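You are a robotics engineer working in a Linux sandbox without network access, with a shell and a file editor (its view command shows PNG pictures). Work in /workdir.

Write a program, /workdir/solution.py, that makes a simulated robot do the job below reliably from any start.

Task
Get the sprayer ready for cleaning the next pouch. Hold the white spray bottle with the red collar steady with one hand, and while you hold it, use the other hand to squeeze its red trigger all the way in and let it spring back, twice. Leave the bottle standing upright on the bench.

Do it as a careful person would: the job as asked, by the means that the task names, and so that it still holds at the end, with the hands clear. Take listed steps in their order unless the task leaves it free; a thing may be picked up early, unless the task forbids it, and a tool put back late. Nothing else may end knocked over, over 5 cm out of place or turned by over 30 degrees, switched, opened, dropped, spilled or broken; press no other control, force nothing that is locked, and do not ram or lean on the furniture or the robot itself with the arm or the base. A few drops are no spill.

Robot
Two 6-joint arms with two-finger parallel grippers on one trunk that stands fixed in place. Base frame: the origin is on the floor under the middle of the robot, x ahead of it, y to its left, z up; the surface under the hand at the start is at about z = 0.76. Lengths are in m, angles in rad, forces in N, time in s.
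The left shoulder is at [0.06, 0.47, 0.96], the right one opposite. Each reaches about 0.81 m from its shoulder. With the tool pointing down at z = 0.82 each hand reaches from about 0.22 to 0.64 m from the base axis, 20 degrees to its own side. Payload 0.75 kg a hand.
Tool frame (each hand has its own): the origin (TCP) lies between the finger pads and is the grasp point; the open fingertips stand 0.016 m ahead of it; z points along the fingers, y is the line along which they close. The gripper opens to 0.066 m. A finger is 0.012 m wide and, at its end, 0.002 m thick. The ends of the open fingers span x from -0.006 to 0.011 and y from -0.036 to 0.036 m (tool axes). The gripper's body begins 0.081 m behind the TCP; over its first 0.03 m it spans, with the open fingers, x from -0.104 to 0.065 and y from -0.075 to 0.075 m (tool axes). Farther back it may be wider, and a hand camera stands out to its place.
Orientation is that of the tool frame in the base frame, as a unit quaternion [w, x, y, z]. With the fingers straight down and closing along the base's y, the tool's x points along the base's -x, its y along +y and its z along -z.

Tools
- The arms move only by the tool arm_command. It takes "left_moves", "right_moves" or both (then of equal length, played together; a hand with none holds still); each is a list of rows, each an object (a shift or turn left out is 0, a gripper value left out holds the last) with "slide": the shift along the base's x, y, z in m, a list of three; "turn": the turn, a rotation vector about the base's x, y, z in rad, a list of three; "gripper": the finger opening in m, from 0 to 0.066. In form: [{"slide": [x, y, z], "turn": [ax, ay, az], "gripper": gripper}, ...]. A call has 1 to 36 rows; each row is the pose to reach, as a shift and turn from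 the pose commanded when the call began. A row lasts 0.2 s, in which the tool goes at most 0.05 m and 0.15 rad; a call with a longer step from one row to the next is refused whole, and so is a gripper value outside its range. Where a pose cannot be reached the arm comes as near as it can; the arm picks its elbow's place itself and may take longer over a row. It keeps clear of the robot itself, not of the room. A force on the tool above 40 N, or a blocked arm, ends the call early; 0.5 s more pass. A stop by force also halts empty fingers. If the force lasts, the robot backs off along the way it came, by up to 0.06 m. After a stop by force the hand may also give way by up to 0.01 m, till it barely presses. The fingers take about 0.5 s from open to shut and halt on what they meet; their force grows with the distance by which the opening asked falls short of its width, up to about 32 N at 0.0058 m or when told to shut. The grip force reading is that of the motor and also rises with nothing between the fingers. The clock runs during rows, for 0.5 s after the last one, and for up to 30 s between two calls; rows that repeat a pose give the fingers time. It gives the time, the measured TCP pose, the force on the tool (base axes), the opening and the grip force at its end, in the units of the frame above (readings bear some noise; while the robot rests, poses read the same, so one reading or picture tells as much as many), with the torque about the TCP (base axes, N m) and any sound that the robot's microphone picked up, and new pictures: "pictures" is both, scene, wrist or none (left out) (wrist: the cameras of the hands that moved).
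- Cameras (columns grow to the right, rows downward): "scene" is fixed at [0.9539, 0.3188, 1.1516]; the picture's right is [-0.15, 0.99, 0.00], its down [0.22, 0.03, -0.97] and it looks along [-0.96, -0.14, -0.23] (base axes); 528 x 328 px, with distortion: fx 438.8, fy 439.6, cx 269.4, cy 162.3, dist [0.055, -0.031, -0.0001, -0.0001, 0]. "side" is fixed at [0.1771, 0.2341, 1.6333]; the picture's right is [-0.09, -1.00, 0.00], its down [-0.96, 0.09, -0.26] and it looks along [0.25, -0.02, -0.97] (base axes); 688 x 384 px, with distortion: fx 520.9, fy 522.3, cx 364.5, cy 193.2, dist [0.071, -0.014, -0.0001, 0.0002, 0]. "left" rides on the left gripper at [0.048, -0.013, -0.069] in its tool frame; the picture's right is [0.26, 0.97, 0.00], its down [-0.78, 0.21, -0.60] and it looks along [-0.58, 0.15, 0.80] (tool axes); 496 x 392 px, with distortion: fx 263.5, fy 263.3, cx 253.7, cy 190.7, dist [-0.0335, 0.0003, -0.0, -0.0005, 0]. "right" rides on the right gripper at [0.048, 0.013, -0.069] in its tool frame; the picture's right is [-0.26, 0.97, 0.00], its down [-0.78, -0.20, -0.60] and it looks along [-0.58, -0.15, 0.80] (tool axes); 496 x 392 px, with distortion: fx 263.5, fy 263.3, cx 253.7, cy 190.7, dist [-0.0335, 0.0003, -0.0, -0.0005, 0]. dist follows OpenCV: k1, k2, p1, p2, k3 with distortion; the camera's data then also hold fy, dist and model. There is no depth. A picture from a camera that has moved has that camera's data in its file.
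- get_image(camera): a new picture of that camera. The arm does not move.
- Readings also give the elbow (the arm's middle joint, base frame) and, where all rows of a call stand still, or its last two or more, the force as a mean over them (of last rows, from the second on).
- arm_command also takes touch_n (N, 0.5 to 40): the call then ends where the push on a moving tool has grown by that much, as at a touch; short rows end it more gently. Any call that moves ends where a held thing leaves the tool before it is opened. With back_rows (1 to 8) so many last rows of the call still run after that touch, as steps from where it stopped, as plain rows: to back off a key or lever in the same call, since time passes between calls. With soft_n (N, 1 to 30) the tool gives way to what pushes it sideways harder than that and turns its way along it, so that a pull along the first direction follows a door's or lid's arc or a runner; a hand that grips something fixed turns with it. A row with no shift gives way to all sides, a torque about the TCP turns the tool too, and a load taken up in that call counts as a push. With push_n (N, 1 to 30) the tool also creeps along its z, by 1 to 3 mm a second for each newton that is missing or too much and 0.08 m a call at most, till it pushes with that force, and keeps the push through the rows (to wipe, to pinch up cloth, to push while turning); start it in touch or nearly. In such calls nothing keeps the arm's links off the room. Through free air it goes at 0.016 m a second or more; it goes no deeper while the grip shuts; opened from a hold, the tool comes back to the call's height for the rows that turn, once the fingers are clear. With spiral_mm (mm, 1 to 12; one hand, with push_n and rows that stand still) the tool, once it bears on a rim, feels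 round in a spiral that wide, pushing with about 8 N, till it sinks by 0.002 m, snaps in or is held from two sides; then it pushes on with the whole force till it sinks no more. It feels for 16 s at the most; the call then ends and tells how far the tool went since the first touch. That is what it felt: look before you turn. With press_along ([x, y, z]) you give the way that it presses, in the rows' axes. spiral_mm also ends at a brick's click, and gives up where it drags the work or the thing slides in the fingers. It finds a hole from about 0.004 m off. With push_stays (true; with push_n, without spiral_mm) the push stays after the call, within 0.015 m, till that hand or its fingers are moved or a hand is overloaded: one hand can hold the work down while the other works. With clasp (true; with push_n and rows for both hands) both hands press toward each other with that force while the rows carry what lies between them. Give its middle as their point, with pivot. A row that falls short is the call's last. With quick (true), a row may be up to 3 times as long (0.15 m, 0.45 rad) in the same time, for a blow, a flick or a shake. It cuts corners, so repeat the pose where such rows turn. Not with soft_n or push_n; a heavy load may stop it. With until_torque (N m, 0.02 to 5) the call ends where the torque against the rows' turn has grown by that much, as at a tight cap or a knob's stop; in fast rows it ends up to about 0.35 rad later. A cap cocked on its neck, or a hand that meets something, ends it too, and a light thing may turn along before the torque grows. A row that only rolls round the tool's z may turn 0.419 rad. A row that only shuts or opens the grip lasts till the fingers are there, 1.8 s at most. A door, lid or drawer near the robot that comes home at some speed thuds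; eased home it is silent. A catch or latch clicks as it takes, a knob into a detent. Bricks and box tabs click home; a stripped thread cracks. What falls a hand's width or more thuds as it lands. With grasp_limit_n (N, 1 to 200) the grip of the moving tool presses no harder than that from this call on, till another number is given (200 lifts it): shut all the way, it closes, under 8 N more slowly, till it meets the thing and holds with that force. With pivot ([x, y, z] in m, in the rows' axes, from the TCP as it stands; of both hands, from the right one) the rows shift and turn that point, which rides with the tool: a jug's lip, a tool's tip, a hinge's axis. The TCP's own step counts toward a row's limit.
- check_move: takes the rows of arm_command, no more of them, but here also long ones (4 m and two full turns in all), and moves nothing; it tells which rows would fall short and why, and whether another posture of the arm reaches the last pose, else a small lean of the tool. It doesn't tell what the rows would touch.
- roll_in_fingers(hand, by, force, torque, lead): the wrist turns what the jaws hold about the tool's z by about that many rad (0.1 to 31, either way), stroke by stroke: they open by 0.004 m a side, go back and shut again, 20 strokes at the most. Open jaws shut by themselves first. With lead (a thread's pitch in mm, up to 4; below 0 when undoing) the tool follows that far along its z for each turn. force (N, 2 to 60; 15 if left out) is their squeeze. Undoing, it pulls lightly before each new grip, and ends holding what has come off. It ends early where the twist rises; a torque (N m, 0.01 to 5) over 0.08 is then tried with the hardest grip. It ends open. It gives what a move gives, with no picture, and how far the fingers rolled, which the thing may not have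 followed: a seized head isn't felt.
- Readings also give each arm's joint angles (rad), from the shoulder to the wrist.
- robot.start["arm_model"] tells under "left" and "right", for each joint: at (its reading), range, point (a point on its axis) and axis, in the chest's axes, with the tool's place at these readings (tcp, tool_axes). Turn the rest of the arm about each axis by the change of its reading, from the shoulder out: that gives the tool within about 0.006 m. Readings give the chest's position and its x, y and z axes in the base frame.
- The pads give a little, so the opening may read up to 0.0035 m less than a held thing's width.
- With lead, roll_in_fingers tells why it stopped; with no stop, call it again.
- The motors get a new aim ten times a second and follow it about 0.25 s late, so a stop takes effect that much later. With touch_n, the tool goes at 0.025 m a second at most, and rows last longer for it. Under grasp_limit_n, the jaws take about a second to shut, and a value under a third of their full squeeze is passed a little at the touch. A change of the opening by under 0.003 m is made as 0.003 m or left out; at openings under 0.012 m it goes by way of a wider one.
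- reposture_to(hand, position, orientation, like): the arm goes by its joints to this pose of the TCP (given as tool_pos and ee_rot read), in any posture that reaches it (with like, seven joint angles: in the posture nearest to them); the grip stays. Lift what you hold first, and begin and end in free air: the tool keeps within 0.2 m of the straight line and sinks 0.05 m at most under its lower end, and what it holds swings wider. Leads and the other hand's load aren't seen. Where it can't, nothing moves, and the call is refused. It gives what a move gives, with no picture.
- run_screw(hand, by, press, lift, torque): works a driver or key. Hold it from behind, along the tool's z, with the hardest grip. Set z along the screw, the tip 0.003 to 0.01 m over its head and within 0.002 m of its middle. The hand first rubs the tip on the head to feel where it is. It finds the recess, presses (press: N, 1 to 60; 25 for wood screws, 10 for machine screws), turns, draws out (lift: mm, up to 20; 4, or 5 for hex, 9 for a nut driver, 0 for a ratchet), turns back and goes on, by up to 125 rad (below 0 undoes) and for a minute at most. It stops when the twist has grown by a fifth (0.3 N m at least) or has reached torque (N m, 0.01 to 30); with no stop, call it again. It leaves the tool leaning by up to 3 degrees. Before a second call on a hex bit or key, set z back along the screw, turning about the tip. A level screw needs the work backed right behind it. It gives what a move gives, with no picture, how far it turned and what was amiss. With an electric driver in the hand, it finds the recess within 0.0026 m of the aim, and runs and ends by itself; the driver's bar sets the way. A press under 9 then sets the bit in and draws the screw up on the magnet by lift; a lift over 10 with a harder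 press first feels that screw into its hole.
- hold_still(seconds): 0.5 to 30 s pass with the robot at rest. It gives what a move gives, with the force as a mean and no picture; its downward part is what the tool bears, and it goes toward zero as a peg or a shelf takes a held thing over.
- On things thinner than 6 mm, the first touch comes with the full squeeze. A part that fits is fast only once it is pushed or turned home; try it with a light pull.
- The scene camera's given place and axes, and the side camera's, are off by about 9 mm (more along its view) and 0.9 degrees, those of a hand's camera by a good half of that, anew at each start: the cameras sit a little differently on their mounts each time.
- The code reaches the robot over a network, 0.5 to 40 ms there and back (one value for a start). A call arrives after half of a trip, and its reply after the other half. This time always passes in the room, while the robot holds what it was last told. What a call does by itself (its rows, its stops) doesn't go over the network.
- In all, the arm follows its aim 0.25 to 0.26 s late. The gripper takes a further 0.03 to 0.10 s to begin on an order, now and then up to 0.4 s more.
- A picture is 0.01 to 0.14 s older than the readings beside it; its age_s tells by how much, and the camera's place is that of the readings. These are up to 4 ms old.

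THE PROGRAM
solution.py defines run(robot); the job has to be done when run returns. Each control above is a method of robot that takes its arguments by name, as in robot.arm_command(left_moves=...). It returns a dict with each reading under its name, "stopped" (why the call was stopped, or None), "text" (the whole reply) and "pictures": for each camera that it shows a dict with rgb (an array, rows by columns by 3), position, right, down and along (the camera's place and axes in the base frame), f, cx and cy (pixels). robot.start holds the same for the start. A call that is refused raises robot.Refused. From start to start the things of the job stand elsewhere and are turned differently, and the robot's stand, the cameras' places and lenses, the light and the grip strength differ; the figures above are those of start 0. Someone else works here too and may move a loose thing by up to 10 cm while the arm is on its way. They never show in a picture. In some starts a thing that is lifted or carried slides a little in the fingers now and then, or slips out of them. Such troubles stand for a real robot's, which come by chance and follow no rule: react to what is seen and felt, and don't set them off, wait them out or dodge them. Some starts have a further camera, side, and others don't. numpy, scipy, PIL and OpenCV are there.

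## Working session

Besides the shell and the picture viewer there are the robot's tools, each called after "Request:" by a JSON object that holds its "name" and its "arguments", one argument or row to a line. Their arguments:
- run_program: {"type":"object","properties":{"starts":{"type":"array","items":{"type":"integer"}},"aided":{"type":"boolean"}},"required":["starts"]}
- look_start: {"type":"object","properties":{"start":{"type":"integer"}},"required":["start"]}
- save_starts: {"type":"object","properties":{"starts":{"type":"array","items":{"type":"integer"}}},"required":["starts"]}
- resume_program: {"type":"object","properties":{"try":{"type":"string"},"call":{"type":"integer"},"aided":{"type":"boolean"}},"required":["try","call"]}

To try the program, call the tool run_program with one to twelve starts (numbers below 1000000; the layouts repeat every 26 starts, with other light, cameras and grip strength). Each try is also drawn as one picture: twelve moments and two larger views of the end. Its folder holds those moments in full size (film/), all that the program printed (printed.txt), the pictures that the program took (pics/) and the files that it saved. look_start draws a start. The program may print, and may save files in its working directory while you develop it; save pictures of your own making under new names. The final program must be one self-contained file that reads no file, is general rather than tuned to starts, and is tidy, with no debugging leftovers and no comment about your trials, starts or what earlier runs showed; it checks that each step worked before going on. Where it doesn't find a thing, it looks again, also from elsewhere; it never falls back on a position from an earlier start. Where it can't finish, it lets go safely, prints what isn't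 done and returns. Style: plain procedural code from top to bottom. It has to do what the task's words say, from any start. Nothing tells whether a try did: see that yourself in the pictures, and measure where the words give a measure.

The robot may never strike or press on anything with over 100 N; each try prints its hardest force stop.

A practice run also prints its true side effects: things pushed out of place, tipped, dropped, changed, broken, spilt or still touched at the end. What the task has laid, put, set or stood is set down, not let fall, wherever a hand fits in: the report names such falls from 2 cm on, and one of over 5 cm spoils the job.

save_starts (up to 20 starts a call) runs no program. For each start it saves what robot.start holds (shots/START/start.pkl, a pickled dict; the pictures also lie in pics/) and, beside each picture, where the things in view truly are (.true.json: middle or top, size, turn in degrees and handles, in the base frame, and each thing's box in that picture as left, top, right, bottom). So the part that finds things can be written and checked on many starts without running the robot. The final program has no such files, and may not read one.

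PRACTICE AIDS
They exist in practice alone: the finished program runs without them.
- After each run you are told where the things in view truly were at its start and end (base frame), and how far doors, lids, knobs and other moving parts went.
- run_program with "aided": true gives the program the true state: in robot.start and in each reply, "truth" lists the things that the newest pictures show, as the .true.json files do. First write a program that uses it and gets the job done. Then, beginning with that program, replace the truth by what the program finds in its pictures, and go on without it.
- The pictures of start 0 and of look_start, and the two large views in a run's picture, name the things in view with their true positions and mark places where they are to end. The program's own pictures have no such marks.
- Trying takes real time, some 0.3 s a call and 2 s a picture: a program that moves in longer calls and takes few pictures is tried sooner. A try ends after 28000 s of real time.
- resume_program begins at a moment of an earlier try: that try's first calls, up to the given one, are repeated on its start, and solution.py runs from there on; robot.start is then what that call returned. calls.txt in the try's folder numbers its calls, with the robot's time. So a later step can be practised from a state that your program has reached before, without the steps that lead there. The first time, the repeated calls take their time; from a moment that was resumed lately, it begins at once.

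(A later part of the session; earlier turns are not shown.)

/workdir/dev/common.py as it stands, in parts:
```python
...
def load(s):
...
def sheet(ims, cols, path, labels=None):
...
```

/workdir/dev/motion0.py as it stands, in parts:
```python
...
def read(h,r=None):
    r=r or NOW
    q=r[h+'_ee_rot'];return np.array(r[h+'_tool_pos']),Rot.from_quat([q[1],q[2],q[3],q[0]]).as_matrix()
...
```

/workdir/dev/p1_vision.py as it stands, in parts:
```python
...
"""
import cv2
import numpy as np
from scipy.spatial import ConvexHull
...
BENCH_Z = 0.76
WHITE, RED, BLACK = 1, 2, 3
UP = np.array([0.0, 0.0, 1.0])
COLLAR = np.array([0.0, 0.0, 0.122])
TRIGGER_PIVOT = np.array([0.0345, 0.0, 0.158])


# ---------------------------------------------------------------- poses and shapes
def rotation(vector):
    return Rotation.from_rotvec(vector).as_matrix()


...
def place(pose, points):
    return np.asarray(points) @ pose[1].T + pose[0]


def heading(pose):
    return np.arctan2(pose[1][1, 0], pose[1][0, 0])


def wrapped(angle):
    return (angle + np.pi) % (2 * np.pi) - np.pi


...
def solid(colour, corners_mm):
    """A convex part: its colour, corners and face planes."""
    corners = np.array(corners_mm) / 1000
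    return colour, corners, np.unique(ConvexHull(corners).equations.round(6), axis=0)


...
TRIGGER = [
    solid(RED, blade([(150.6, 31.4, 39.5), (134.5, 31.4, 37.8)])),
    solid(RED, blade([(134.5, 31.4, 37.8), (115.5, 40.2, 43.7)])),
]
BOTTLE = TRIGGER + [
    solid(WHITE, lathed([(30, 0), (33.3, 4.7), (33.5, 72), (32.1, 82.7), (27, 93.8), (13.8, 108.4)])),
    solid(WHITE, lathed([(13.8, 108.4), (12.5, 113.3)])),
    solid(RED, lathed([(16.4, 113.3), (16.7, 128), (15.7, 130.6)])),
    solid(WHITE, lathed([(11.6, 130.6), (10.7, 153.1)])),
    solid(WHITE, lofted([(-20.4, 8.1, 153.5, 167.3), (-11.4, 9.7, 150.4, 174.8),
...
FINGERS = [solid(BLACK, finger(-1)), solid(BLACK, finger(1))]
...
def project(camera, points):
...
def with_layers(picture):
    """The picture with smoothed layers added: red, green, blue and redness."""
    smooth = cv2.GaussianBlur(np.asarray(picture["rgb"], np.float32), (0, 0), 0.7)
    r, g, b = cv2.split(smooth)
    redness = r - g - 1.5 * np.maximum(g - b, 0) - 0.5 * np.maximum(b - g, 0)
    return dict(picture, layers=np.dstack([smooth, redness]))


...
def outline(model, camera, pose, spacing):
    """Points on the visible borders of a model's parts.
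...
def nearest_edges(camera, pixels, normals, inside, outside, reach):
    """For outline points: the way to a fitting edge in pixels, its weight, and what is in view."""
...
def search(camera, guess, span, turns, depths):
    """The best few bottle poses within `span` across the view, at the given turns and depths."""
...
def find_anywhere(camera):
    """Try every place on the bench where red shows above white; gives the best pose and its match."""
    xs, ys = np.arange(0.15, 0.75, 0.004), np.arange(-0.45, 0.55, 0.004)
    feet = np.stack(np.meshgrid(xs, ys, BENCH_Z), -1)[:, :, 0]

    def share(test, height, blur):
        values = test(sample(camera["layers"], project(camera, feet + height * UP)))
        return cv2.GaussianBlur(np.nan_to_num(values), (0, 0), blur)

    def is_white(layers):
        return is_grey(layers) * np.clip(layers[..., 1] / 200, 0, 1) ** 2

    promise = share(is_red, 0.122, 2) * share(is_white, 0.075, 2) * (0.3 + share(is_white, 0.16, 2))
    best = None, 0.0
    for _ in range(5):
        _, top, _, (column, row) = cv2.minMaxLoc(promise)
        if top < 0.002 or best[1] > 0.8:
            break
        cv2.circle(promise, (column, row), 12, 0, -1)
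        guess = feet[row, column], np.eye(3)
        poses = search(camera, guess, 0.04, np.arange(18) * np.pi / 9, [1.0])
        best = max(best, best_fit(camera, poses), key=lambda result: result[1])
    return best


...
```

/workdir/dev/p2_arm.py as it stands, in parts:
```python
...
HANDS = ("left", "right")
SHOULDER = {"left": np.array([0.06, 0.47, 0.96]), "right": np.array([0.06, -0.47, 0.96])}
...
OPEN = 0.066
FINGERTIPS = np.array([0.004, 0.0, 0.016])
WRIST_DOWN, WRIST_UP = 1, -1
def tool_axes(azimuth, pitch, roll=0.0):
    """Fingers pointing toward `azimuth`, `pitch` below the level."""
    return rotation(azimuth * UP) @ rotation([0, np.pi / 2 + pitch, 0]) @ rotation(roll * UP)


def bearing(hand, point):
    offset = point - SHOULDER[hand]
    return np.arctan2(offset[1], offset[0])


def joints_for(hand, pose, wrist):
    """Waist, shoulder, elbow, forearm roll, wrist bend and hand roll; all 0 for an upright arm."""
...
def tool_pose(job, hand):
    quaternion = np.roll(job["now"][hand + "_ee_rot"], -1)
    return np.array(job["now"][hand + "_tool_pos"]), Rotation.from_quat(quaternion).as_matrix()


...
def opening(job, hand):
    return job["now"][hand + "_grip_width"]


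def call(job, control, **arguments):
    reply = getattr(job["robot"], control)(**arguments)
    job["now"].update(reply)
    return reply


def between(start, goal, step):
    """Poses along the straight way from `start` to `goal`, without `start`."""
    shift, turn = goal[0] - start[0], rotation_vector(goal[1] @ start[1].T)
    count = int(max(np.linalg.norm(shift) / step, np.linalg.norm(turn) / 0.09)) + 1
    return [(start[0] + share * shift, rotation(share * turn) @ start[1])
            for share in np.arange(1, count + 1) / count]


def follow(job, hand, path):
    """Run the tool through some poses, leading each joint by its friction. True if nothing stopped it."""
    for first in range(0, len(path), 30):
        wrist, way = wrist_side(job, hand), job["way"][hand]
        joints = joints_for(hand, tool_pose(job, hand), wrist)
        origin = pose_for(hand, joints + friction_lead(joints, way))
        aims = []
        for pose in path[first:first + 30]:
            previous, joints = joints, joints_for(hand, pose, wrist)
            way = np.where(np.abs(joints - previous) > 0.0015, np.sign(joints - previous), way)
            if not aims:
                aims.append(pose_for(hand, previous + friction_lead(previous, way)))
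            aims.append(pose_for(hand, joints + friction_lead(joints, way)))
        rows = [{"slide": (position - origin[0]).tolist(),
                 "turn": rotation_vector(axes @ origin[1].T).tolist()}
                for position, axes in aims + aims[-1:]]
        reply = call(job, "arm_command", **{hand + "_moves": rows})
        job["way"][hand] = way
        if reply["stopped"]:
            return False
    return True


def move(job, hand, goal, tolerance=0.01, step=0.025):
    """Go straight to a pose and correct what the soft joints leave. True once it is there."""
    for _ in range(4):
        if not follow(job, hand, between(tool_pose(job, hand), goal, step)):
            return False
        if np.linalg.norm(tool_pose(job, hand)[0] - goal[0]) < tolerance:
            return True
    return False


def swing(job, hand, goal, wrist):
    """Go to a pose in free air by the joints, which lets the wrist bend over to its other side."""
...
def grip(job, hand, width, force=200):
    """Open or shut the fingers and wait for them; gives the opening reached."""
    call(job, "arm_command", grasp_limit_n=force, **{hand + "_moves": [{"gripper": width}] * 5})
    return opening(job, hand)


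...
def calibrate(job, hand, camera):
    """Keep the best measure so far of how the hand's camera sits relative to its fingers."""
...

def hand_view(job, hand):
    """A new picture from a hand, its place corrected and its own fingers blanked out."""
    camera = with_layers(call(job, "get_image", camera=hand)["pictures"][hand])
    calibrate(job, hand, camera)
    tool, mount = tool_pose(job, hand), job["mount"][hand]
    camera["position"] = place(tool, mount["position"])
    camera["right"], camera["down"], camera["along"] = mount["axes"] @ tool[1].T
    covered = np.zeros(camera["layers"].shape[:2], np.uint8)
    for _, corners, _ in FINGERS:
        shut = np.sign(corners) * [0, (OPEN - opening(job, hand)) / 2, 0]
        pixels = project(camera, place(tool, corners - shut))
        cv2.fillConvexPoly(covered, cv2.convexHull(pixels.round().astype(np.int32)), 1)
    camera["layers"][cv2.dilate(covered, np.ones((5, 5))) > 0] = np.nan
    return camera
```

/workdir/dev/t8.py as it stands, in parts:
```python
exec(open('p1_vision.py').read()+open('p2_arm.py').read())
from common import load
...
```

```bash
cd /workdir/dev; cat > p3_task.py <<'E'

def require(condition, complaint):
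    if not condition:
        raise RuntimeError(complaint)


def look(job, hand, afresh=False):
    """Update where this hand sees the bottle; it must be where it was, unless looking afresh."""
    camera, guess = hand_view(job, hand), job["seen"][hand]
    pose, match = best_fit(camera, [guess])
    if afresh or match < GOOD_MATCH:
        others = search(camera, guess, 0.07, [-0.15, 0, 0.15], np.geomspace(0.72, 1.35, 13))
        pose, match = best_fit(camera, [guess] + others)
    if afresh and match < GOOD_MATCH:
        pose, match = find_anywhere(camera)
    require(match > FAIR_MATCH, f"the {hand} hand does not see the bottle standing")
    require(afresh or np.linalg.norm(place(pose, COLLAR) - place(guess, COLLAR)) < 0.03,
            "the bottle has moved")
    job["seen"][hand] = pose
    return camera


def overlook(job, hand, point, radius):
    """Hold the hand high, `radius` from its shoulder, looking down toward a point."""
    azimuth = bearing(hand, point)
    position = SHOULDER[hand] + rotation(azimuth * UP) @ [radius, 0, 0.09]
    if np.linalg.norm(tool_pose(job, hand)[0] - position) > 0.03:
        swing(job, hand, (position, tool_axes(azimuth, np.radians(78))), WRIST_DOWN)


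def park(job, hand, swivel=0.0):
    overlook(job, hand, np.array([0.4 + swivel, 0, 0]), 0.22)


def locate(job):
    """Find the standing bottle with any camera, shifting the arms between the rounds."""
    for swivel in (0, 0.35, -0.2):
        for hand in HANDS:
            park(job, hand, swivel)
        for name in job["cameras"]:
            pose, match = find_anywhere(hand_view(job, name) if name in HANDS else view(job, name))
            if match > GOOD_MATCH:
                return np.r_[pose[0][:2], BENCH_Z], rotation(heading(pose) * UP)
    raise RuntimeError("no standing spray bottle is in sight")


# ---------------------------------------------------------------- reaching for the bottle

def grasp_pose(bottle, grasp, back=0.0, up=0.0):
    """The tool's pose for a grasp (fingertips and tool axes in the bottle's frame), or short of it."""
    axes = bottle[1] @ grasp[1]
    return place(bottle, grasp[0]) - axes @ (FINGERTIPS + [0, 0, back]) + up * UP, axes


def reachable(hand, poses, wrist):
    """Whether the arm can pass through these poses well inside its joints' ranges."""
    joints = np.array([joints_for(hand, pose, wrist) for pose in poses])
    size = np.abs(joints)
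    return (np.all(size >= [0, 0, 0.5, 0, 0.22, 0]) and np.all(size < [2.5, 1.35, 2.65, 2.9, 2.0, 2.9])
            and np.all(np.abs(np.diff(joints, axis=0)) < 1.5))


def approach(job, hand, grasp, stages):
    """Close in by stages (distance left, miss allowed sideways), with a look after every move."""
    for back, allowed in stages:
        for _ in range(5):
            goal = grasp_pose(job["seen"][hand], grasp, back)
            follow(job, hand, between(tool_pose(job, hand), goal, 0.004 + back / 6))
            look(job, hand)
            goal = grasp_pose(job["seen"][hand], grasp, back)
            miss = np.abs((tool_pose(job, hand)[0] - goal[0]) @ goal[1])
            if np.all(miss < allowed + np.array([0.002, 0, 0.002])):
                break
        else:
            raise RuntimeError(f"the {hand} hand cannot line up with the bottle")


def withdraw(job, hand):
    """Open the hand, draw it straight back from the bottle, raise it and park it."""
    if opening(job, hand) < OPEN - 0.0005:
        grip(job, hand, OPEN)
    position, axes = tool_pose(job, hand)
    if position[2] < SAFE_Z - 0.01:
        clear = position - 0.045 * axes[:, 2]
        move(job, hand, (clear, axes), step=0.008)
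        high = np.r_[(clear - 0.06 * rotation(bearing(hand, clear) * UP)[:, 0])[:2], SAFE_Z]
        move(job, hand, (high, axes))
    park(job, hand)


# ---------------------------------------------------------------- standing the bottle between the hands

def carry_plan(hand, bottle):
    """A grasp on the head and the bottle's poses on its way to the work place, or part of that way."""
    shift = np.r_[WORK_PLACE[hand] - bottle[0][:2], 0]
    turn = wrapped(WORK_HEADING - heading(bottle))
    both_ways = turn, turn - np.copysign(2 * np.pi, turn)
    for part, turns in ((1, both_ways), (1, [turn / 2]), (1, [0]), (0.5, [0]), (0.25, [0])):
        for pitch, angle, azimuth in product((90, 80, 100, 70, 110, 60, 50, 40, 30), turns, (0, np.pi)):
            grasp = HEAD_TIPS, tool_axes(azimuth, np.radians(pitch))
            count = int(max(part * np.linalg.norm(shift) / 0.05, abs(angle) / 0.8)) + 1
            way = [(bottle[0] + share * part * shift, bottle[1] @ rotation(share * angle * UP))
                   for share in np.linspace(0, 1, count + 1)]
            poses = [grasp_pose(pose, grasp, up=LIFT) for pose in way]
            poses = [grasp_pose(bottle, grasp, 0.05)] + poses + [grasp_pose(way[-1], grasp, 0.045)]
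            if reachable(hand, poses, WRIST_DOWN):
                return grasp, part * shift / count, angle / count, count
    return None


def set_down(job, hand):
    """Lower the bottle until the bench stops it."""
    for depth in (LIFT, 0.006, 0.006, 0.006, 0.006, 0.006):
        position, axes = tool_pose(job, hand)
        follow(job, hand, between((position, axes), (position - depth * UP, axes), 0.003))
        if position[2] - tool_pose(job, hand)[0][2] < 0.003:
            break


def carry(job, hand, grasp, shift, turn, count):
    """Take the bottle by the sides of its head and move it, just clear of the bench, step by step."""
    move(job, hand, grasp_pose(job["seen"][hand], grasp, 0.05, 0.01))
    look(job, hand)
    approach(job, hand, grasp, [(0.03, 0.005), (0, 0.003)])
    require(0.012 < grip(job, hand, 0) < 0.026, "the head is not between the fingers")
    position, axes = tool_pose(job, hand)
    foot, upright = job["seen"][hand]
    held = (foot - position) @ axes, axes.T @ upright
    try:
        for step in range(count + 1):
            turned = upright @ rotation(step * turn * UP) @ held[1].T
            move(job, hand, (foot + step * shift + LIFT * UP - turned @ held[0], turned), 0.006, 0.008)
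            tool = tool_pose(job, hand)
            expected = job["seen"][hand] = place(tool, held[0]), tool[1] @ held[1]
            look(job, hand)
            require(np.linalg.norm(job["seen"][hand][0] - expected[0]) < 0.015, "the bottle slid in the fingers")
    finally:
        if opening(job, hand) > 0.01:
            set_down(job, hand)


def bring_to_work_place(job, bottle):
    """Stand the bottle where both hands reach it, turned so that they stay clear of each other."""
    for hand in sorted(HANDS, key=lambda name: np.linalg.norm(bottle[0] - SHOULDER[name])):
        distance = np.linalg.norm((bottle[0] - SHOULDER[hand])[:2])
        overlook(job, hand, bottle[0], np.clip(distance - 0.13, 0.18, 0.5))
        job["seen"][hand] = bottle
        look(job, hand, afresh=True)
        plan = carry_plan(hand, job["seen"][hand])
        if plan:
            carry(job, hand, *plan)
        withdraw(job, hand)
        if plan:
            return
    raise RuntimeError("the bottle is out of reach")


# ---------------------------------------------------------------- holding and squeezing

def suits_both_hands(bottle):
    return (abs(wrapped(heading(bottle) - WORK_HEADING)) < 0.35 and abs(bottle[0][1]) < 0.14
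            and all(reachable(hand, [grasp_pose(bottle, grasp, back) for back in (0.11, 0)], WRIST_UP)
                    for hand, grasp in (("right", BODY_GRASP), ("left", TRIGGER_GRASP))))


def face_bottle(job, hand, grasp, bottle):
    """Turn the hand level, bring it down a hand's width from the bottle, and look."""
    position, axes = grasp_pose(bottle, grasp, 0.12, 0.025)
    swing(job, hand, (np.r_[position[:2], SAFE_Z], axes), WRIST_UP)
    move(job, hand, (position, axes))
    job["seen"][hand] = bottle
    look(job, hand, afresh=True)


def check_hold(job):
    look(job, "right")
    miss = tool_pose(job, "right")[0] - grasp_pose(job["seen"]["right"], BODY_GRASP)[0]
    require(0.058 < opening(job, "right") < OPEN - 0.0005 and np.linalg.norm(miss) < 0.012,
            "the right hand does not hold the bottle")


def hold(job, bottle):
    face_bottle(job, "right", BODY_GRASP, bottle)
    require(suits_both_hands(job["seen"]["right"]), "the bottle stands badly for two hands")
    approach(job, "right", BODY_GRASP, [(0.08, 0.008), (0.05, 0.004), (0.028, 0.0015), (0.012, 0.0015), (0, 0.002)])
    grip(job, "right", 0.05)
    check_hold(job)


def pump(job, bottle):
    face_bottle(job, "left", TRIGGER_GRASP, bottle)
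    approach(job, "left", TRIGGER_GRASP, [(0.07, 0.008), (0.04, 0.004), (0.022, 0.0018), (0, 0.0025)])
    while job["strokes"] < STROKES:
        check_hold(job)
        width = grip(job, "left", 0.03)
        look(job, "left")
        job["strokes"] += 0.043 < width < 0.0505
        grip(job, "left", OPEN)
        look(job, "left")
        require(0.043 < width < 0.0505, "the trigger did not go all the way in")


def run(robot):
    job = dict(robot=robot, now=dict(robot.start), strokes=0, seen={},
               way={hand: np.zeros(6) for hand in HANDS},
               mount={hand: dict(match=-1) for hand in HANDS},
               cameras=[name for name in ("side", "scene") + HANDS if name in robot.start["pictures"]])
    for hand in HANDS:
        calibrate(job, hand, with_layers(robot.start["pictures"][hand]))

    for attempt in range(5):
        try:
            bottle = locate(job)
            if attempt or not suits_both_hands(bottle):
                bring_to_work_place(job, bottle)
                bottle = locate(job)
            require(suits_both_hands(bottle), "the bottle is not yet at the work place")
            hold(job, bottle)
            pump(job, bottle)
        except (RuntimeError, robot.Refused) as trouble:
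            print("Starting over:", trouble)
        for hand in HANDS:
            withdraw(job, hand)
        if job["strokes"] == STROKES:
            break
    locate(job)
E
python - <<'E'
s=open('p1_vision.py').read()
s=s.replace('import cv2\n','from itertools import product\n\nimport cv2\n',1)
s=s.replace('TRIGGER_PIVOT = np.array([0.0345, 0.0, 0.158])\n','TRIGGER_PIVOT = np.array([0.0345, 0.0, 0.158])\nGOOD_MATCH, FAIR_MATCH = 0.58, 0.42\n')
s=s.replace("np.arange(18) * np.pi / 9, [1.0])","np.arange(18) * np.pi / 9, depths)")
s=s.replace("        poses = search(camera, guess, 0.04,","        depths = [1.0] if np.linalg.norm(guess[0] - camera[\"position\"]) > 0.6 else [0.86, 1.0, 1.16]\n        poses = search(camera, guess, 0.04,")
open('p1_vision.py','w').write(s)
s=open('p2_arm.py').read()
s=s.replace('''def call(job, control, **arguments):
    reply = getattr(job["robot"], control)(**arguments)
    job["now"].update(reply)
    return reply
''','''def require(condition, complaint):
    if not condition:
        raise RuntimeError(complaint)


def call(job, control, **arguments):
    reply = getattr(job["robot"], control)(**arguments)
    job["now"].update(reply)
    return reply
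''')
s=s.replace(''' True if nothing stopped it."""''','"""')
s=s.replace('''        if reply["stopped"]:
            return False
    return True
''','''        require(not reply["stopped"], f"the {hand} arm was stopped: {reply['stopped']}")
''')
s=s.replace('''leave. True once it is there."""
    for _ in range(4):
        if not follow(job, hand, between(tool_pose(job, hand), goal, step)):
            return False
        if np.linalg.norm(tool_pose(job, hand)[0] - goal[0]) < tolerance:
            return True
    return False
''','''leave."""
    for _ in range(3):
        follow(job, hand, between(tool_pose(job, hand), goal, step))
        miss = np.linalg.norm(tool_pose(job, hand)[0] - goal[0])
        if miss < tolerance:
            break
    require(miss < 0.025, f"the {hand} arm fell short")
''')
s=s.replace('''def hand_view(job, hand):''','''def view(job, name):
    return with_layers(call(job, "get_image", camera=name)["pictures"][name])


def hand_view(job, hand):''')
s=s.replace('''    camera = with_layers(call(job, "get_image", camera=hand)["pictures"][hand])
''','''    camera = view(job, hand)
''')
open('p2_arm.py','w').write(s)
s=open('p3_task.py').read()
s=s.replace('''
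def require(condition, complaint):
    if not condition:
        raise RuntimeError(complaint)

''','',1)
s=s.replace('''reaching for the bottle

''','''reaching for the bottle

SAFE_Z = 1.01
LIFT = 0.016
STROKES = 2
WORK_PLACE = {"left": np.array([0.36, 0.05]), "right": np.array([0.36, -0.05])}
WORK_HEADING = np.radians(30)
HEAD_TIPS = np.array([0.002, 0.0, 0.156])
BODY_GRASP = np.array([0.008, 0.0046, 0.082]), tool_axes(np.radians(30), np.radians(17))
TRIGGER_GRASP = np.array([0.0125, -0.008, 0.127]), tool_axes(np.radians(-90), np.radians(12))


''')
open('p3_task.py','w').write(s)
E
cat > dbg.py <<'E'

import pickle
_LOG=[];_OUT=open('trace.txt','w');_ARGS=[]
def say(*a): print(*a,file=_OUT,flush=True)
_print=print
def print(*a,**k):
    if 'file' not in k: _print('PRINT',*a,file=_OUT,flush=True)
    _print(*a,**k)
_call=call
def call(job,control,**a):
    try: r=_call(job,control,**a)
    except Exception as e:
        say('REFUSED',control,e);raise
    _LOG.append((control,dict(r,args=a)))
    hs=[h for h in HANDS if h+'_moves' in a or a.get('hand')==h]
    import inspect
    names=[f.function for f in inspect.stack(0)[1:6]]
    who=[n for n in names if n not in('call','follow','view','hand_view','move','swing','overlook')][:2]
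    s=f"{len(_LOG)} {'<'.join(who)} {a.get('camera','')}"
    for h in hs: s+=f" t={r.get('time')} {h} {r[h+'_tool_pos']} F{r[h+'_ft_force']} w={r[h+'_grip_width']} g={r[h+'_grasp_force']} {r['stopped'] or ''}"
    if hs:
      for t in r.get('truth',[]):
        if t['name']=='spray bottle': s+=f" | bottle {t['centre']} {t['yaw']} {t['tilt']}"
        if t['name']=='spray trigger' and abs(t['now'])>.5: s+=f" | trig {t['now']}"
    for l in r['text'].split('\n'):
        if not l.strip().startswith(('taken','time','left_','right_','chest','left joints allow','right joints allow')): s+='\n   >> '+l
    if control!='get_image': say(s)
    return r
_hv=hand_view
_VIEWS=[]
def hand_view(job,hand):
    c=_hv(job,hand);c['n']=len(_LOG);c['hand']=hand;c['tool']=tool_pose(job,hand);c['width']=opening(job,hand);return c
_v=view
def view(job,name):
    c=_v(job,name);c['n']=len(_LOG);c['hand']=name;return c
_bf=best_fit
def best_fit(camera,*a,**k):
    pose,q=_bf(camera,*a,**k)
    _VIEWS.append(({k:v for k,v in camera.items() if k!='layers'},pose,q))
    s=f"   {camera.get('n')} fit {camera.get('hand','fixed')} q={q:.2f} collar {np.round(place(pose,COLLAR),4).tolist()} yaw {np.degrees(heading(pose)):.1f} tilt {np.degrees(np.arccos(min(1,pose[1][2,2]))):.1f}"
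    if 'tool' in camera: s+=f" tips {np.round((place(camera['tool'],FINGERTIPS)-pose[0])@pose[1]*1000,1).tolist()}"
    say(s);return pose,q
_run=run
def run(robot):
    try: _run(robot)
    finally: pickle.dump((_LOG,_VIEWS),open('log.pkl','wb'))
E
cat > mk.sh <<'E'
#!/bin/bash
cd /workdir; if [ "$1" = final ]; then cat dev/p1_vision.py dev/p2_arm.py dev/p3_task.py > solution.py; else cat dev/p1_vision.py dev/p2_arm.py dev/p3_task.py dev/dbg.py > solution.py; fi
python -m pyflakes solution.py 2>/dev/null; python -c "import ast;ast.parse(open('/workdir/solution.py').read())"
E
chmod +x mk.sh; ./mk.sh; df -h /workdir | tail -1; du -sh /workdir/runs
```

```text
/dev/vda        252G  1.8G   80G   3% /
224M	/workdir/runs
```

Request:
{"name": "run_program", "arguments": {
  "starts": [0],
  "aided": true
}}

```text
start 0: the program ran to its end; ended at 95 s after 77 calls; force stops 0; side effects: spray bottle was pushed out of place; picture: runs/009_start0/film.png
truly, at the start (base frame, m): spray bottle middle [0.418, 0.201, 0.823], turned -141.0 degrees; spray trigger middle [0.389, 0.178, 0.895], turned to -0.0 degrees (shut 0.0, open 20.0); spray head middle [0.406, 0.192, 0.912], turned -141.0 degrees; tape roll on its spool middle [0.524, 0.419, 0.842], turned 94.0 degrees; teal plastic cup middle [0.508, 0.362, 0.831], turned -90.0 degrees; wooden toggle middle [0.421, 0.357, 0.762], turned -152.0 degrees; tape dispenser middle [0.53, 0.392, 0.805], turned -90.0 degrees; tailor's chalk middle [0.457, 0.5, 0.763], turned -10.0 degrees; deep teal pouch middle [0.648, 0.332, 0.87]; small toothbrush for seams middle [0.489, 0.51, 0.764], turned -16.0 degrees; navy wiping rag middle [0.555, 0.513, 0.763], its own corners [[0.484, 0.532, 0.763],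 [0.489, 0.476, 0.761], [0.601, 0.45, 0.761], [0.607, 0.567, 0.761]], 100% lying open; gas lighter middle [0.49, 0.585, 0.766], turned -111.0 degrees; slim red pouch middle [0.657, 0.207, 0.818]; shallow teal pouch middle [0.727, 0.358, 0.82]; slim red pouch middle [0.657, 0.207, 0.779]
truly, at the end (base frame, m): spray bottle middle [0.381, 0.061, 0.823], turned 29.0 degrees; spray trigger middle [0.414, 0.079, 0.895], turned to -0.0 degrees (shut 0.0, open 20.0); spray head middle [0.394, 0.068, 0.912], turned 29.0 degrees; wooden toggle middle [0.421, 0.357, 0.762], turned -152.0 degrees; teal plastic cup middle [0.508, 0.362, 0.831], turned -90.0 degrees; tape roll on its spool middle [0.524, 0.419, 0.842], turned 94.0 degrees; tape dispenser middle [0.53, 0.392, 0.805], turned -90.0 degrees; tailor's chalk middle [0.457, 0.5, 0.763], turned -10.0 degrees
truly, parts that move: spray trigger turns from 0 (shut) to 20 (open) degrees: -0 at the start, -0 to 20 on the way, -0 at the end
```

```bash
cd /workdir; cut -c1-200 runs/009_start0/trace.txt; grep -o "bottle \[[^|]*" runs/007_start4/trace.txt | uniq | tail -30 | tr '\n' ' '
```

```text
1 park<locate  t=1.8 left [0.1911, 0.2914, 1.047] F[6.7, -8.3, 7.6] w=0.066 g=0.1  | bottle [0.418, 0.201, 0.823] -141.0 0
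2 park<locate  t=4.5 right [0.1891, -0.291, 1.0466] F[4.0, 9.0, 6.7] w=0.066 g=0.1  | bottle [0.418, 0.201, 0.823] -141.0 0
   3 fit side q=0.95 collar [0.4173, 0.2033, 0.886] yaw -141.4 tilt 0.6
4 bring_to_work_place<run  t=5.8 left [0.3073, 0.2825, 1.0448] F[-9.5, 6.7, -5.6] w=0.066 g=0.1  | bottle [0.418, 0.201, 0.823] -141.0 0
   5 fit left q=0.96 collar [0.4088, 0.1963, 0.8816] yaw -139.9 tilt 3.9 tips [32.4, -132.5, 266.6]
   5 fit left q=0.96 collar [0.4087, 0.1963, 0.8816] yaw -139.8 tilt 3.9 tips [32.2, -132.5, 266.6]
6 carry<bring_to_work_place  t=11.2 left [0.4109, 0.1965, 0.9903] F[-15.6, 12.1, -6.8] w=0.066 g=0.0  | bottle [0.418, 0.201, 0.823] -141.0 0
   7 fit left q=0.87 collar [0.4127, 0.1981, 0.8835] yaw -139.9 tilt 3.3 tips [4.8, 0.1, 212.4]
8 approach<carry  t=12.8 left [0.4128, 0.1958, 0.964] F[4.6, -3.5, 6.7] w=0.066 g=0.0  | bottle [0.418, 0.201, 0.823] -141.0 0
   9 fit left q=0.86 collar [0.4137, 0.1992, 0.8835] yaw -139.7 tilt 3.1 tips [3.2, 2.0, 186.3]
10 approach<carry  t=15.4 left [0.4112, 0.1968, 0.9352] F[4.4, -2.3, 6.6] w=0.066 g=0.1  | bottle [0.418, 0.201, 0.823] -141.0 0
   11 fit left q=0.86 collar [0.4151, 0.2006, 0.8833] yaw -139.0 tilt 2.9 tips [4.1, 0.4, 157.6]
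12 grip<carry  t=17.4 left [0.4107, 0.1967, 0.9345] F[10.7, -7.0, 14.0] w=0.0168 g=31.7  | bottle [0.418, 0.201, 0.823] -141.0 0
13 carry<bring_to_work_place  t=18.8 left [0.4092, 0.1974, 0.9478] F[-1.7, 2.2, -12.8] w=0.0168 g=32.7  | bottle [0.416, 0.202, 0.836] -141.0 1
   14 fit left q=0.85 collar [0.4135, 0.2015, 0.8965] yaw -139.2 tilt 3.1 tips [4.7, -0.1, 156.9]
15 carry<bring_to_work_place  t=21.6 left [0.4053, 0.1605, 0.9498] F[-16.5, 14.4, -6.6] w=0.0168 g=32.2  | bottle [0.409, 0.168, 0.838] -98.0 1
   16 fit left q=0.85 collar [0.4045, 0.1677, 0.8986] yaw -96.5 tilt 2.7 tips [4.7, -0.1, 156.9]
17 carry<bring_to_work_place  t=24.4 left [0.4017, 0.1238, 0.9498] F[-16.4, 16.5, -7.5] w=0.0168 g=31.7  | bottle [0.4, 0.13, 0.838] -56.0 1
   18 fit left q=0.83 collar [0.3951, 0.1297, 0.8988] yaw -54.5 tilt 2.4 tips [4.7, -0.1, 157.0]
19 carry<bring_to_work_place  t=27.2 left [0.3941, 0.0954, 0.9488] F[-16.8, 18.1, -7.8] w=0.0168 g=32.0  | bottle [0.39, 0.096, 0.837] -14.0 1
   20 fit left q=0.82 collar [0.3841, 0.096, 0.8979] yaw -11.9 tilt 2.5 tips [4.7, -0.1, 157.1]
21 carry<bring_to_work_place  t=30.0 left [0.3825, 0.0646, 0.9506] F[-17.7, 22.2, -9.6] w=0.0168 g=32.5  | bottle [0.378, 0.06, 0.839] 29.0 1
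   22 fit left q=0.75 collar [0.3731, 0.0592, 0.8999] yaw 30.2 tilt 2.5 tips [4.7, -0.1, 157.1]
23 set_down<carry  t=32.2 left [0.3825, 0.0645, 0.9358] F[3.6, -5.1, 6.5] w=0.0168 g=32.5  | bottle [0.378, 0.059, 0.824] 29.0 1
24 set_down<carry  t=33.8 left [0.3842, 0.0646, 0.935] F[-0.7, 3.3, 9.2] w=0.0168 g=32.0  | bottle [0.379, 0.059, 0.823] 28.0 1
25 grip<withdraw  t=35.7 left [0.3818, 0.0642, 0.9311] F[4.9, -5.0, 6.6] w=0.066 g=0.1  | bottle [0.38, 0.059, 0.823] 28.0 0
26 withdraw<bring_to_work_place  t=37.9 left [0.3812, 0.0652, 0.9773] F[-2.1, 2.4, -9.4] w=0.066 g=0.0  | bottle [0.38, 0.059, 0.823] 28.0 0
27 withdraw<bring_to_work_place  t=39.4 left [0.3503, 0.1129, 1.0129] F[14.0, -19.4, 6.6] w=0.066 g=0.0  | bottle [0.38, 0.059, 0.823] 28.0 0
28 park<withdraw  t=41.2 left [0.1901, 0.2906, 1.0474] F[6.2, -7.6, 7.8] w=0.066 g=0.1  | bottle [0.38, 0.059, 0.823] 28.0 0
   29 fit side q=0.97 collar [0.3794, 0.0615, 0.8853] yaw 28.6 tilt 0.2
30 face_bottle<hold  t=44.1 right [0.3175, -0.0419, 1.0084] F[2.3, 0.7, 7.2] w=0.066 g=0.1  | bottle [0.38, 0.059, 0.823] 28.0 0
31 face_bottle<hold  t=45.8 right [0.3168, -0.0403, 0.9098] F[1.4, 3.1, 6.3] w=0.066 g=0.0  | bottle [0.38, 0.059, 0.823] 28.0 0
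   32 fit right q=0.06 collar [0.3772, 0.0601, 0.8808] yaw 29.6 tilt 0.4 tips [-89.9, -50.4, 142.6]
   32 fit right q=0.79 collar [0.4045, 0.0397, 0.8662] yaw 24.5 tilt 4.3 tips [-103.0, -26.9, 153.2]
33 approach<hold  t=47.9 right [0.3571, -0.025, 0.8597] F[-6.9, -6.8, 8.1] w=0.066 g=0.1  | bottle [0.38, 0.059, 0.823] 28.0 0
   34 fit right q=0.84 collar [0.4076, 0.0404, 0.8701] yaw 24.7 tilt 5.3 tips [-59.5, -31.9, 99.3]
35 approach<hold  t=49.5 right [0.3747, -0.0035, 0.8559] F[-8.2, -9.6, 5.4] w=0.066 g=0.1  | bottle [0.38, 0.059, 0.823] 28.0 0
   36 fit right q=0.81 collar [0.4064, 0.0423, 0.8721] yaw 24.7 tilt 5.5 tips [-34.1, -22.1, 94.6]
37 approach<hold  t=51.1 right [0.3854, 0.0158, 0.8496] F[-6.2, -10.1, 5.6] w=0.066 g=0.1  | bottle [0.38, 0.059, 0.823] 28.0 0
   38 fit right q=0.77 collar [0.4055, 0.0434, 0.8732] yaw 24.3 tilt 5.7 tips [-15.3, -10.9, 88.1]
39 approach<hold  t=52.3 right [0.3854, 0.0171, 0.851] F[0.1, -2.4, -7.7] w=0.066 g=0.1  | bottle [0.38, 0.059, 0.823] 28.0 0
   40 fit right q=0.74 collar [0.4051, 0.0431, 0.873] yaw 24.4 tilt 5.7 tips [-14.4, -9.7, 89.8]
41 approach<hold  t=54.0 right [0.3925, 0.0309, 0.8473] F[-7.3, -11.9, 5.3] w=0.066 g=0.0  | bottle [0.38, 0.059, 0.823] 28.0 0
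   42 fit right q=0.71 collar [0.4045, 0.0438, 0.8739] yaw 24.3 tilt 5.6 tips [-1.7, -1.1, 86.0]
43 approach<hold  t=55.6 right [0.3989, 0.0401, 0.8423] F[-6.8, -11.7, 5.9] w=0.066 g=0.1  | bottle [0.38, 0.059, 0.823] 28.0 0
   44 fit right q=0.64 collar [0.4042, 0.0444, 0.8741] yaw 24.2 tilt 5.6 tips [8.4, 3.7, 81.3]
45 grip<hold  t=57.4 right [0.3989, 0.0406, 0.8424] F[-6.3, -9.5, 5.9] w=0.0626 g=31.8  | bottle [0.38, 0.059, 0.823] 28.0 0
   46 fit right q=0.65 collar [0.4049, 0.0444, 0.8742] yaw 24.3 tilt 5.7 tips [8.0, 4.3, 81.4]
47 face_bottle<pump  t=60.5 left [0.3309, 0.1757, 1.0095] F[0.5, -4.3, 7.5] w=0.066 g=0.0  | bottle [0.38, 0.06, 0.823] 28.0 0
48 face_bottle<pump  t=62.1 left [0.3326, 0.1783, 0.9448] F[3.1, -1.7, 8.2] w=0.066 g=0.1  | bottle [0.38, 0.06, 0.823] 28.0 0
   49 fit left q=0.13 collar [0.3734, 0.0709, 0.8832] yaw 27.4 tilt 0.3 tips [13.8, 99.3, 176.2]
   49 fit left q=0.93 collar [0.4019, 0.0756, 0.8837] yaw 32.7 tilt 1.4 tips [-5.3, 109.0, 175.8]
50 approach<pump  t=64.2 left [0.3707, 0.1439, 0.9102] F[-9.0, 7.5, 6.7] w=0.066 g=0.0  | bottle [0.38, 0.06, 0.823] 28.0 0
   51 fit left q=0.86 collar [0.4004, 0.0758, 0.8831] yaw 31.7 tilt 1.9 tips [9.9, 58.9, 141.5]
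52 approach<pump  t=65.9 left [0.386, 0.1208, 0.9019] F[-10.2, 8.3, 5.4] w=0.066 g=0.1  | bottle [0.38, 0.06, 0.823] 28.0 0
   53 fit left q=0.84 collar [0.3991, 0.0745, 0.8834] yaw 32.4 tilt 1.9 tips [13.1, 31.5, 133.3]
54 approach<pump  t=67.5 left [0.3961, 0.1064, 0.8996] F[-8.8, 9.8, 5.2] w=0.066 g=0.0  | bottle [0.38, 0.06, 0.823] 28.0 0
   55 fit left q=0.81 collar [0.3984, 0.0742, 0.8833] yaw 32.5 tilt 1.8 tips [14.8, 13.7, 131.4]
56 approach<pump  t=68.7 left [0.3944, 0.1047, 0.8999] F[3.6, -4.1, 4.5] w=0.066 g=0.0  | bottle [0.38, 0.06, 0.823] 28.0 0
   57 fit left q=0.80 collar [0.3985, 0.0741, 0.8832] yaw 32.5 tilt 1.9 tips [12.5, 13.2, 131.8]
58 approach<pump  t=70.9 left [0.4055, 0.0867, 0.8952] F[-9.1, 10.5, 5.5] w=0.066 g=0.0  | bottle [0.38, 0.06, 0.823] 29.0 0
   59 fit left q=0.77 collar [0.3979, 0.0732, 0.8834] yaw 32.7 tilt 1.9 tips [13.3, -7.6, 126.9]
   60 fit right q=0.52 collar [0.4053, 0.0452, 0.8742] yaw 24.4 tilt 5.7 tips [8.1, 4.3, 81.4]
   60 fit right q=0.53 collar [0.4052, 0.0452, 0.8742] yaw 24.5 tilt 5.7 tips [8.1, 4.3, 81.4]
61 grip<pump  t=73.1 left [0.4028, 0.0836, 0.895] F[-7.6, 8.6, 7.7] w=0.0484 g=32.0  | bottle [0.382, 0.06, 0.823] 28.0 0 | trig 20.0
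   >> heard: click
   62 fit left q=0.63 collar [0.3983, 0.0732, 0.8831] yaw 32.7 tilt 1.6 tips [8.9, -8.4, 126.9]
63 grip<pump  t=74.9 left [0.4058, 0.0856, 0.8954] F[-4.8, 6.0, 4.2] w=0.066 g=0.0  | bottle [0.381, 0.06, 0.823] 29.0 0
   64 fit left q=0.76 collar [0.3983, 0.0732, 0.8836] yaw 32.7 tilt 1.7 tips [12.6, -8.4, 126.9]
   65 fit right q=0.48 collar [0.406, 0.0451, 0.8743] yaw 24.1 tilt 5.8 tips [8.0, 4.3, 81.4]
   65 fit right q=0.48 collar [0.406, 0.0451, 0.8743] yaw 24.2 tilt 5.8 tips [8.0, 4.3, 81.4]
66 grip<pump  t=77.1 left [0.4032, 0.0833, 0.8949] F[-10.1, 4.3, 4.8] w=0.0484 g=31.6  | bottle [0.382, 0.06, 0.823] 29.0 0 | trig 20.0
   >> heard: click
   67 fit left q=0.62 collar [0.3983, 0.0735, 0.8832] yaw 32.7 tilt 1.9 tips [8.8, -9.2, 126.8]
68 grip<pump  t=78.9 left [0.406, 0.0854, 0.895] F[-5.0, 6.7, 5.0] w=0.066 g=0.0  | bottle [0.381, 0.06, 0.823] 29.0 0
   69 fit left q=0.77 collar [0.3986, 0.0733, 0.8837] yaw 32.7 tilt 1.8 tips [12.4, -8.7, 126.3]
70 withdraw<run  t=81.1 left [0.3829, 0.1238, 0.9042] F[9.3, -9.0, -10.1] w=0.066 g=0.0  | bottle [0.381, 0.06, 0.823] 29.0 0
71 withdraw<run  t=83.1 left [0.3416, 0.1677, 1.0127] F[10.6, -9.0, -5.4] w=0.066 g=0.0  | bottle [0.381, 0.061, 0.823] 29.0 0
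72 park<withdraw  t=86.1 left [0.1889, 0.293, 1.0411] F[1.4, -0.1, -9.5] w=0.066 g=0.0  | bottle [0.381, 0.061, 0.823] 29.0 0
73 grip<withdraw  t=87.6 right [0.4001, 0.0423, 0.8424] F[2.0, 3.1, 4.1] w=0.066 g=0.0  | bottle [0.381, 0.061, 0.823] 29.0 0
74 withdraw<run  t=89.8 right [0.3751, 0.0046, 0.8554] F[9.1, 12.2, -9.9] w=0.066 g=0.0  | bottle [0.381, 0.061, 0.823] 29.0 0
75 withdraw<run  t=92.1 right [0.3427, -0.0424, 1.0121] F[10.0, 11.0, -5.9] w=0.066 g=0.2  | bottle [0.381, 0.061, 0.823] 29.0 0
76 park<withdraw  t=94.7 right [0.1899, -0.2895, 1.0458] F[7.0, 8.6, 4.5] w=0.066 g=0.1  | bottle [0.381, 0.061, 0.823] 29.0 0
   77 fit side q=0.97 collar [0.381, 0.063, 0.8853] yaw 28.7 tilt 0.3
bottle [-17.5  -6.   68.7] bottle [0.452, 0.069, 0.823] 26.0 0  bottle [-10.7  -4.2  69.4] bottle [0.452, 0.069, 0.823] 26.0 0  bottle [-12.9  -6.8  67.9] bottle [0.452, 0.069, 0.823] 26.0 0  bottle [-6.3 -2.4 67.2] bottle [0.455, 0.073, 0.823] 27.0 0  bottle [-9.9 -5.1 63.8] bottle [0.455, 0.073, 0.823] 27.0 0  bottle [ 9.1  2.8 75.4] bottle [0.453, 0.076, 0.823] 28.0 0  bottle [ 9.7  3.4 79.3] bottle [0.453, 0.076, 0.823] 28.0 0  bottle [-25.8 -12.9  49.6] bottle [0.453, 0.076, 0.823] 28.0 0  bottle [-10.4  -4.5  59. ] bottle [0.453, 0.076, 0.823] 28.0 0  bottle [-8.5 -3.3 54.2] bottle [0.461, 0.083, 0.823] 29.0 0  bottle [-11.1  -3.7  37.6] bottle [0.461, 0.083, 0.823] 29.0 0  bottle [-0.5  3.  66.1] bottle [0.462, 0.085, 0.823] 28.0 0  bottle [ 0.8  0.7 69.9] bottle [0.462, 0.085, 0.823] 28.0 0  bottle [ 8.7  4.3 56.6] bottle [0.47, 0.095, 0.823] 29.0 0  bottle [10.2  4.5 51.2] bottle [0.47, 0.095, 0.823] 29.0 0  
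```

View /workdir/runs/009_start0/film.png

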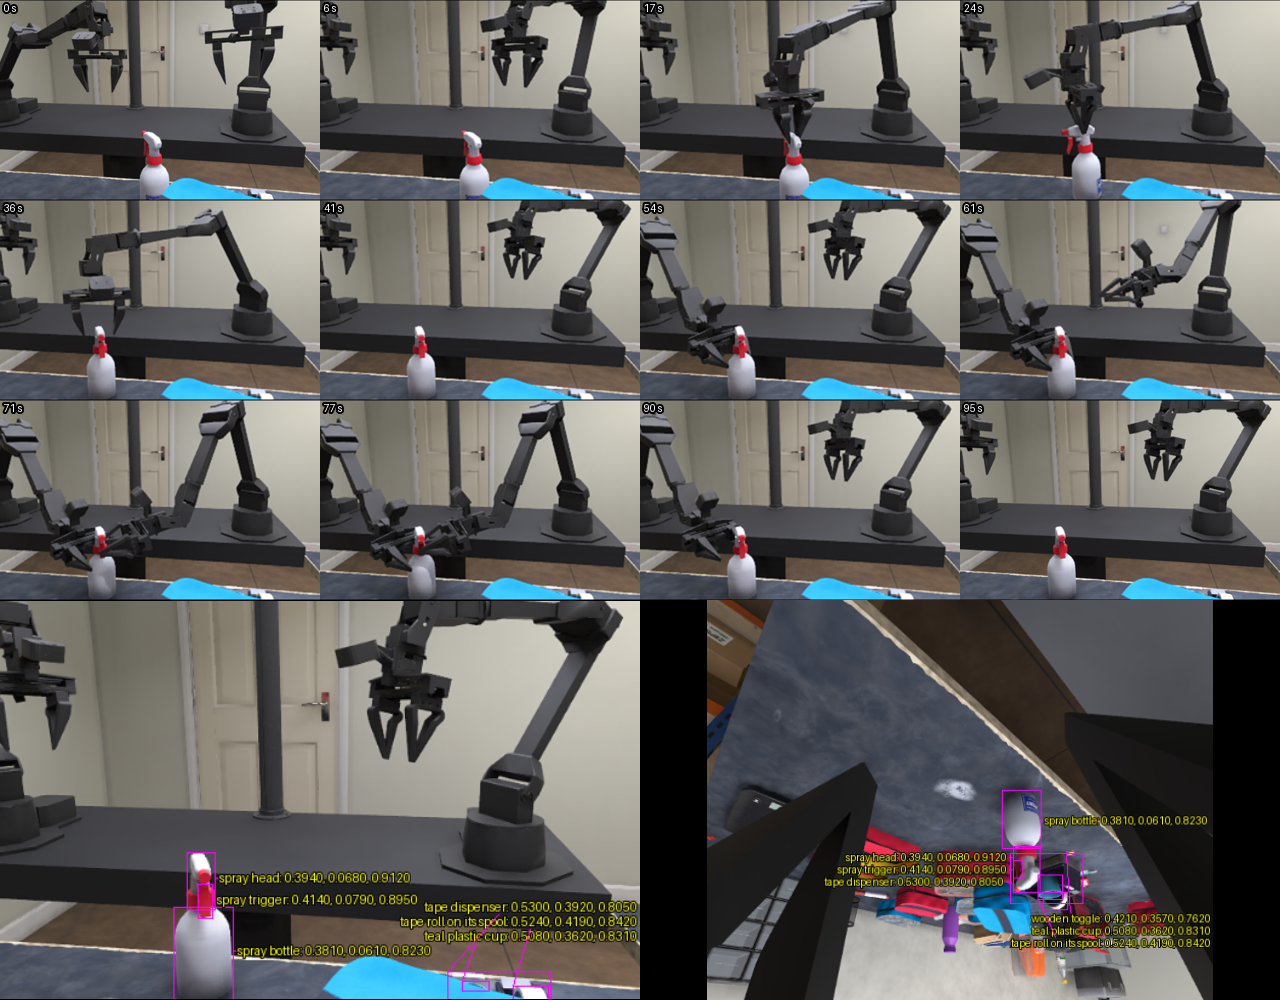

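```bash
cd /workdir/dev; cat > t9.py <<'E'
exec(open('p1_vision.py').read())
from common import load,sheet
ims=[]
for s in range(26):
    d,th,al=load(s);c=d['pictures']['side']
    xs=np.arange(.56,.16,-.002);ys=np.arange(.32,-.28,-.002)
    P=np.stack(np.broadcast_arrays(xs[:,None],ys[None],.76),-1)
    px=project(c,P).astype(np.float32);im=cv2.remap(np.ascontiguousarray(c['rgb']),px[...,0],px[...,1],1)
    for y in(.05,-.05): cv2.circle(im,(int((.32-y)/.002),int((.56-.36)/.002)),17,(255,255,0),1)
    b=th['spray bottle']['centre'];cv2.circle(im,(int((.32-b[1])/.002),int((.56-b[0])/.002)),17,(0,255,0),1)
    ims.append(im)
sheet(ims,6,'/tmp/a.png',list(range(26)))
E
python t9.py
cat > t10.py <<'E'
exec(open('p1_vision.py').read()+open('p2_arm.py').read())
import pickle,sys
from common import load
def relayer(c):
    c=with_layers(c);covered=np.zeros(c['layers'].shape[:2],np.uint8)
    if 'tool' in c:
      for _,corners,_ in FINGERS:
        shut=np.sign(corners)*[0,(OPEN-c['width'])/2,0]
        cv2.fillConvexPoly(covered,cv2.convexHull(project(c,place(c['tool'],corners-shut)).round().astype(np.int32)),1)
    c['layers'][cv2.dilate(covered,np.ones((5,5)))>0]=np.nan;return c
def scores(camera,pose):
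    out=[]
    for a in range(-4,27,2):
        model=[solid(RED,1000*((c-TRIGGER_PIVOT)@rotation([0,np.radians(a),0]).T+TRIGGER_PIVOT)) for _,c,_ in TRIGGER]
        _,px,n,i,o,parts=outline(model,camera,pose,.001)
        off,w,v=nearest_edges(camera,px,n,i,o,4)
        out.append((w*np.exp(-.5*(off/2)**2)).sum()/max(v.sum(),20))
    return np.array(out)
if __name__=='__main__':
  for r in('006_start4','009_start0'):
    L,V=pickle.load(open(f'../runs/{r}/log.pkl','rb'))
    for c,p,q in V:
        if c.get('hand')=='left' and 'tool' in c and np.linalg.norm(c['tool'][0]-place(p,COLLAR))<.025:
            t=[t['now'] for t in L[c['n']-1][1]['truth'] if t['name']=='spray trigger'];s=scores(relayer(c),p)
            print(r,c['n'],t,-4+2*s.argmax(),(s*100).round().astype(int))
  # false matches: paint out the bottle
  res=[]
  for s in range(0,26):
    d,th,al=load(s);t=th['spray bottle'];b=np.r_[t['centre'][:2],.76],rotation(np.radians(t['yaw'])*UP)
    for n in('side','scene'):
        c=dict(d['pictures'][n]);m=np.zeros(c['rgb'].shape[:2],np.uint8)
        cv2.fillConvexPoly(m,cv2.convexHull(project(c,place(b,np.concatenate([p[1] for p in BOTTLE]))).astype(np.int32)),1)
        c['rgb']=cv2.inpaint(np.ascontiguousarray(c['rgb']),cv2.dilate(m,np.ones((41,41))),3,cv2.INPAINT_TELEA)
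        res.append(round(float(find_anywhere(with_layers(c))[1]),2))
  print(sorted(res))
E
OPENBLAS_NUM_THREADS=1 python t10.py
```

```text
006_start4 35 [-0.0] 0 [24 52 86 62 35 21 14 11 10  7  5  5  5  5  4  4]
006_start4 37 [1.4] 2 [26 42 77 81 45 28 20 15 11  7  5  6  5  5  4  4]
006_start4 39 [6.8] 8 [33 28 20 17 27 65 74 46 30 24 16 10  8  6  5  4]
006_start4 41 [13.9] 14 [14 17 23 33 36 33 26 24 49 79 59 37 25 15 11  8]
006_start4 43 [20.0] 20 [ 9  9 10 11 12 15 23 35 46 44 38 51 81 58 32 22]
006_start4 45 [20.0] 20 [ 9  9 10 11 11 15 22 34 43 43 36 49 81 57 31 21]
006_start4 47 [20.0] 20 [ 9  9  9 11 11 14 21 32 44 43 37 48 77 64 35 23]
006_start4 51 [-0.0] 0 [28 57 87 61 33 20 15 10  7  7  8  6  5  4  4  4]
006_start4 53 [20.0] 20 [ 9 10 11 11 14 17 22 31 43 42 36 45 77 70 37 21]
006_start4 55 [-0.0] 0 [30 59 88 62 34 23 16 11  7  5  5  7  6  4  4  4]
009_start0 59 [-0.0] 0 [23 52 87 55 30 17 12  7  5  5  6  6 11  5  5  5]
009_start0 62 [20.0] 20 [ 9 11 12 12 12 17 25 41 48 46 35 47 77 48 27 22]
009_start0 64 [-0.0] 0 [23 51 86 58 31 20 12  8  6  5  5  5  6 10  7  6]
009_start0 67 [20.0] 20 [10 11 11 12 15 19 26 39 46 44 32 42 73 51 29 20]
009_start0 69 [-0.0] 0 [22 51 87 56 30 19 11  8  6  5  5  6  7 10  6  5]
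[0.0, 0.0, 0.0, 0.0, 0.0, 0.0, 0.0, 0.0, 0.2, 0.21, 0.21, 0.24, 0.24, 0.24, 0.24, 0.24, 0.24, 0.25, 0.25, 0.25, 0.28, 0.28, 0.28, 0.29, 0.29, 0.29, 0.29, 0.3, 0.3, 0.3, 0.3, 0.31, 0.31, 0.31, 0.32, 0.32, 0.32, 0.32, 0.33, 0.33, 0.33, 0.34, 0.34, 0.35, 0.36, 0.37, 0.37, 0.38, 0.38, 0.38, 0.39, 0.4]
```

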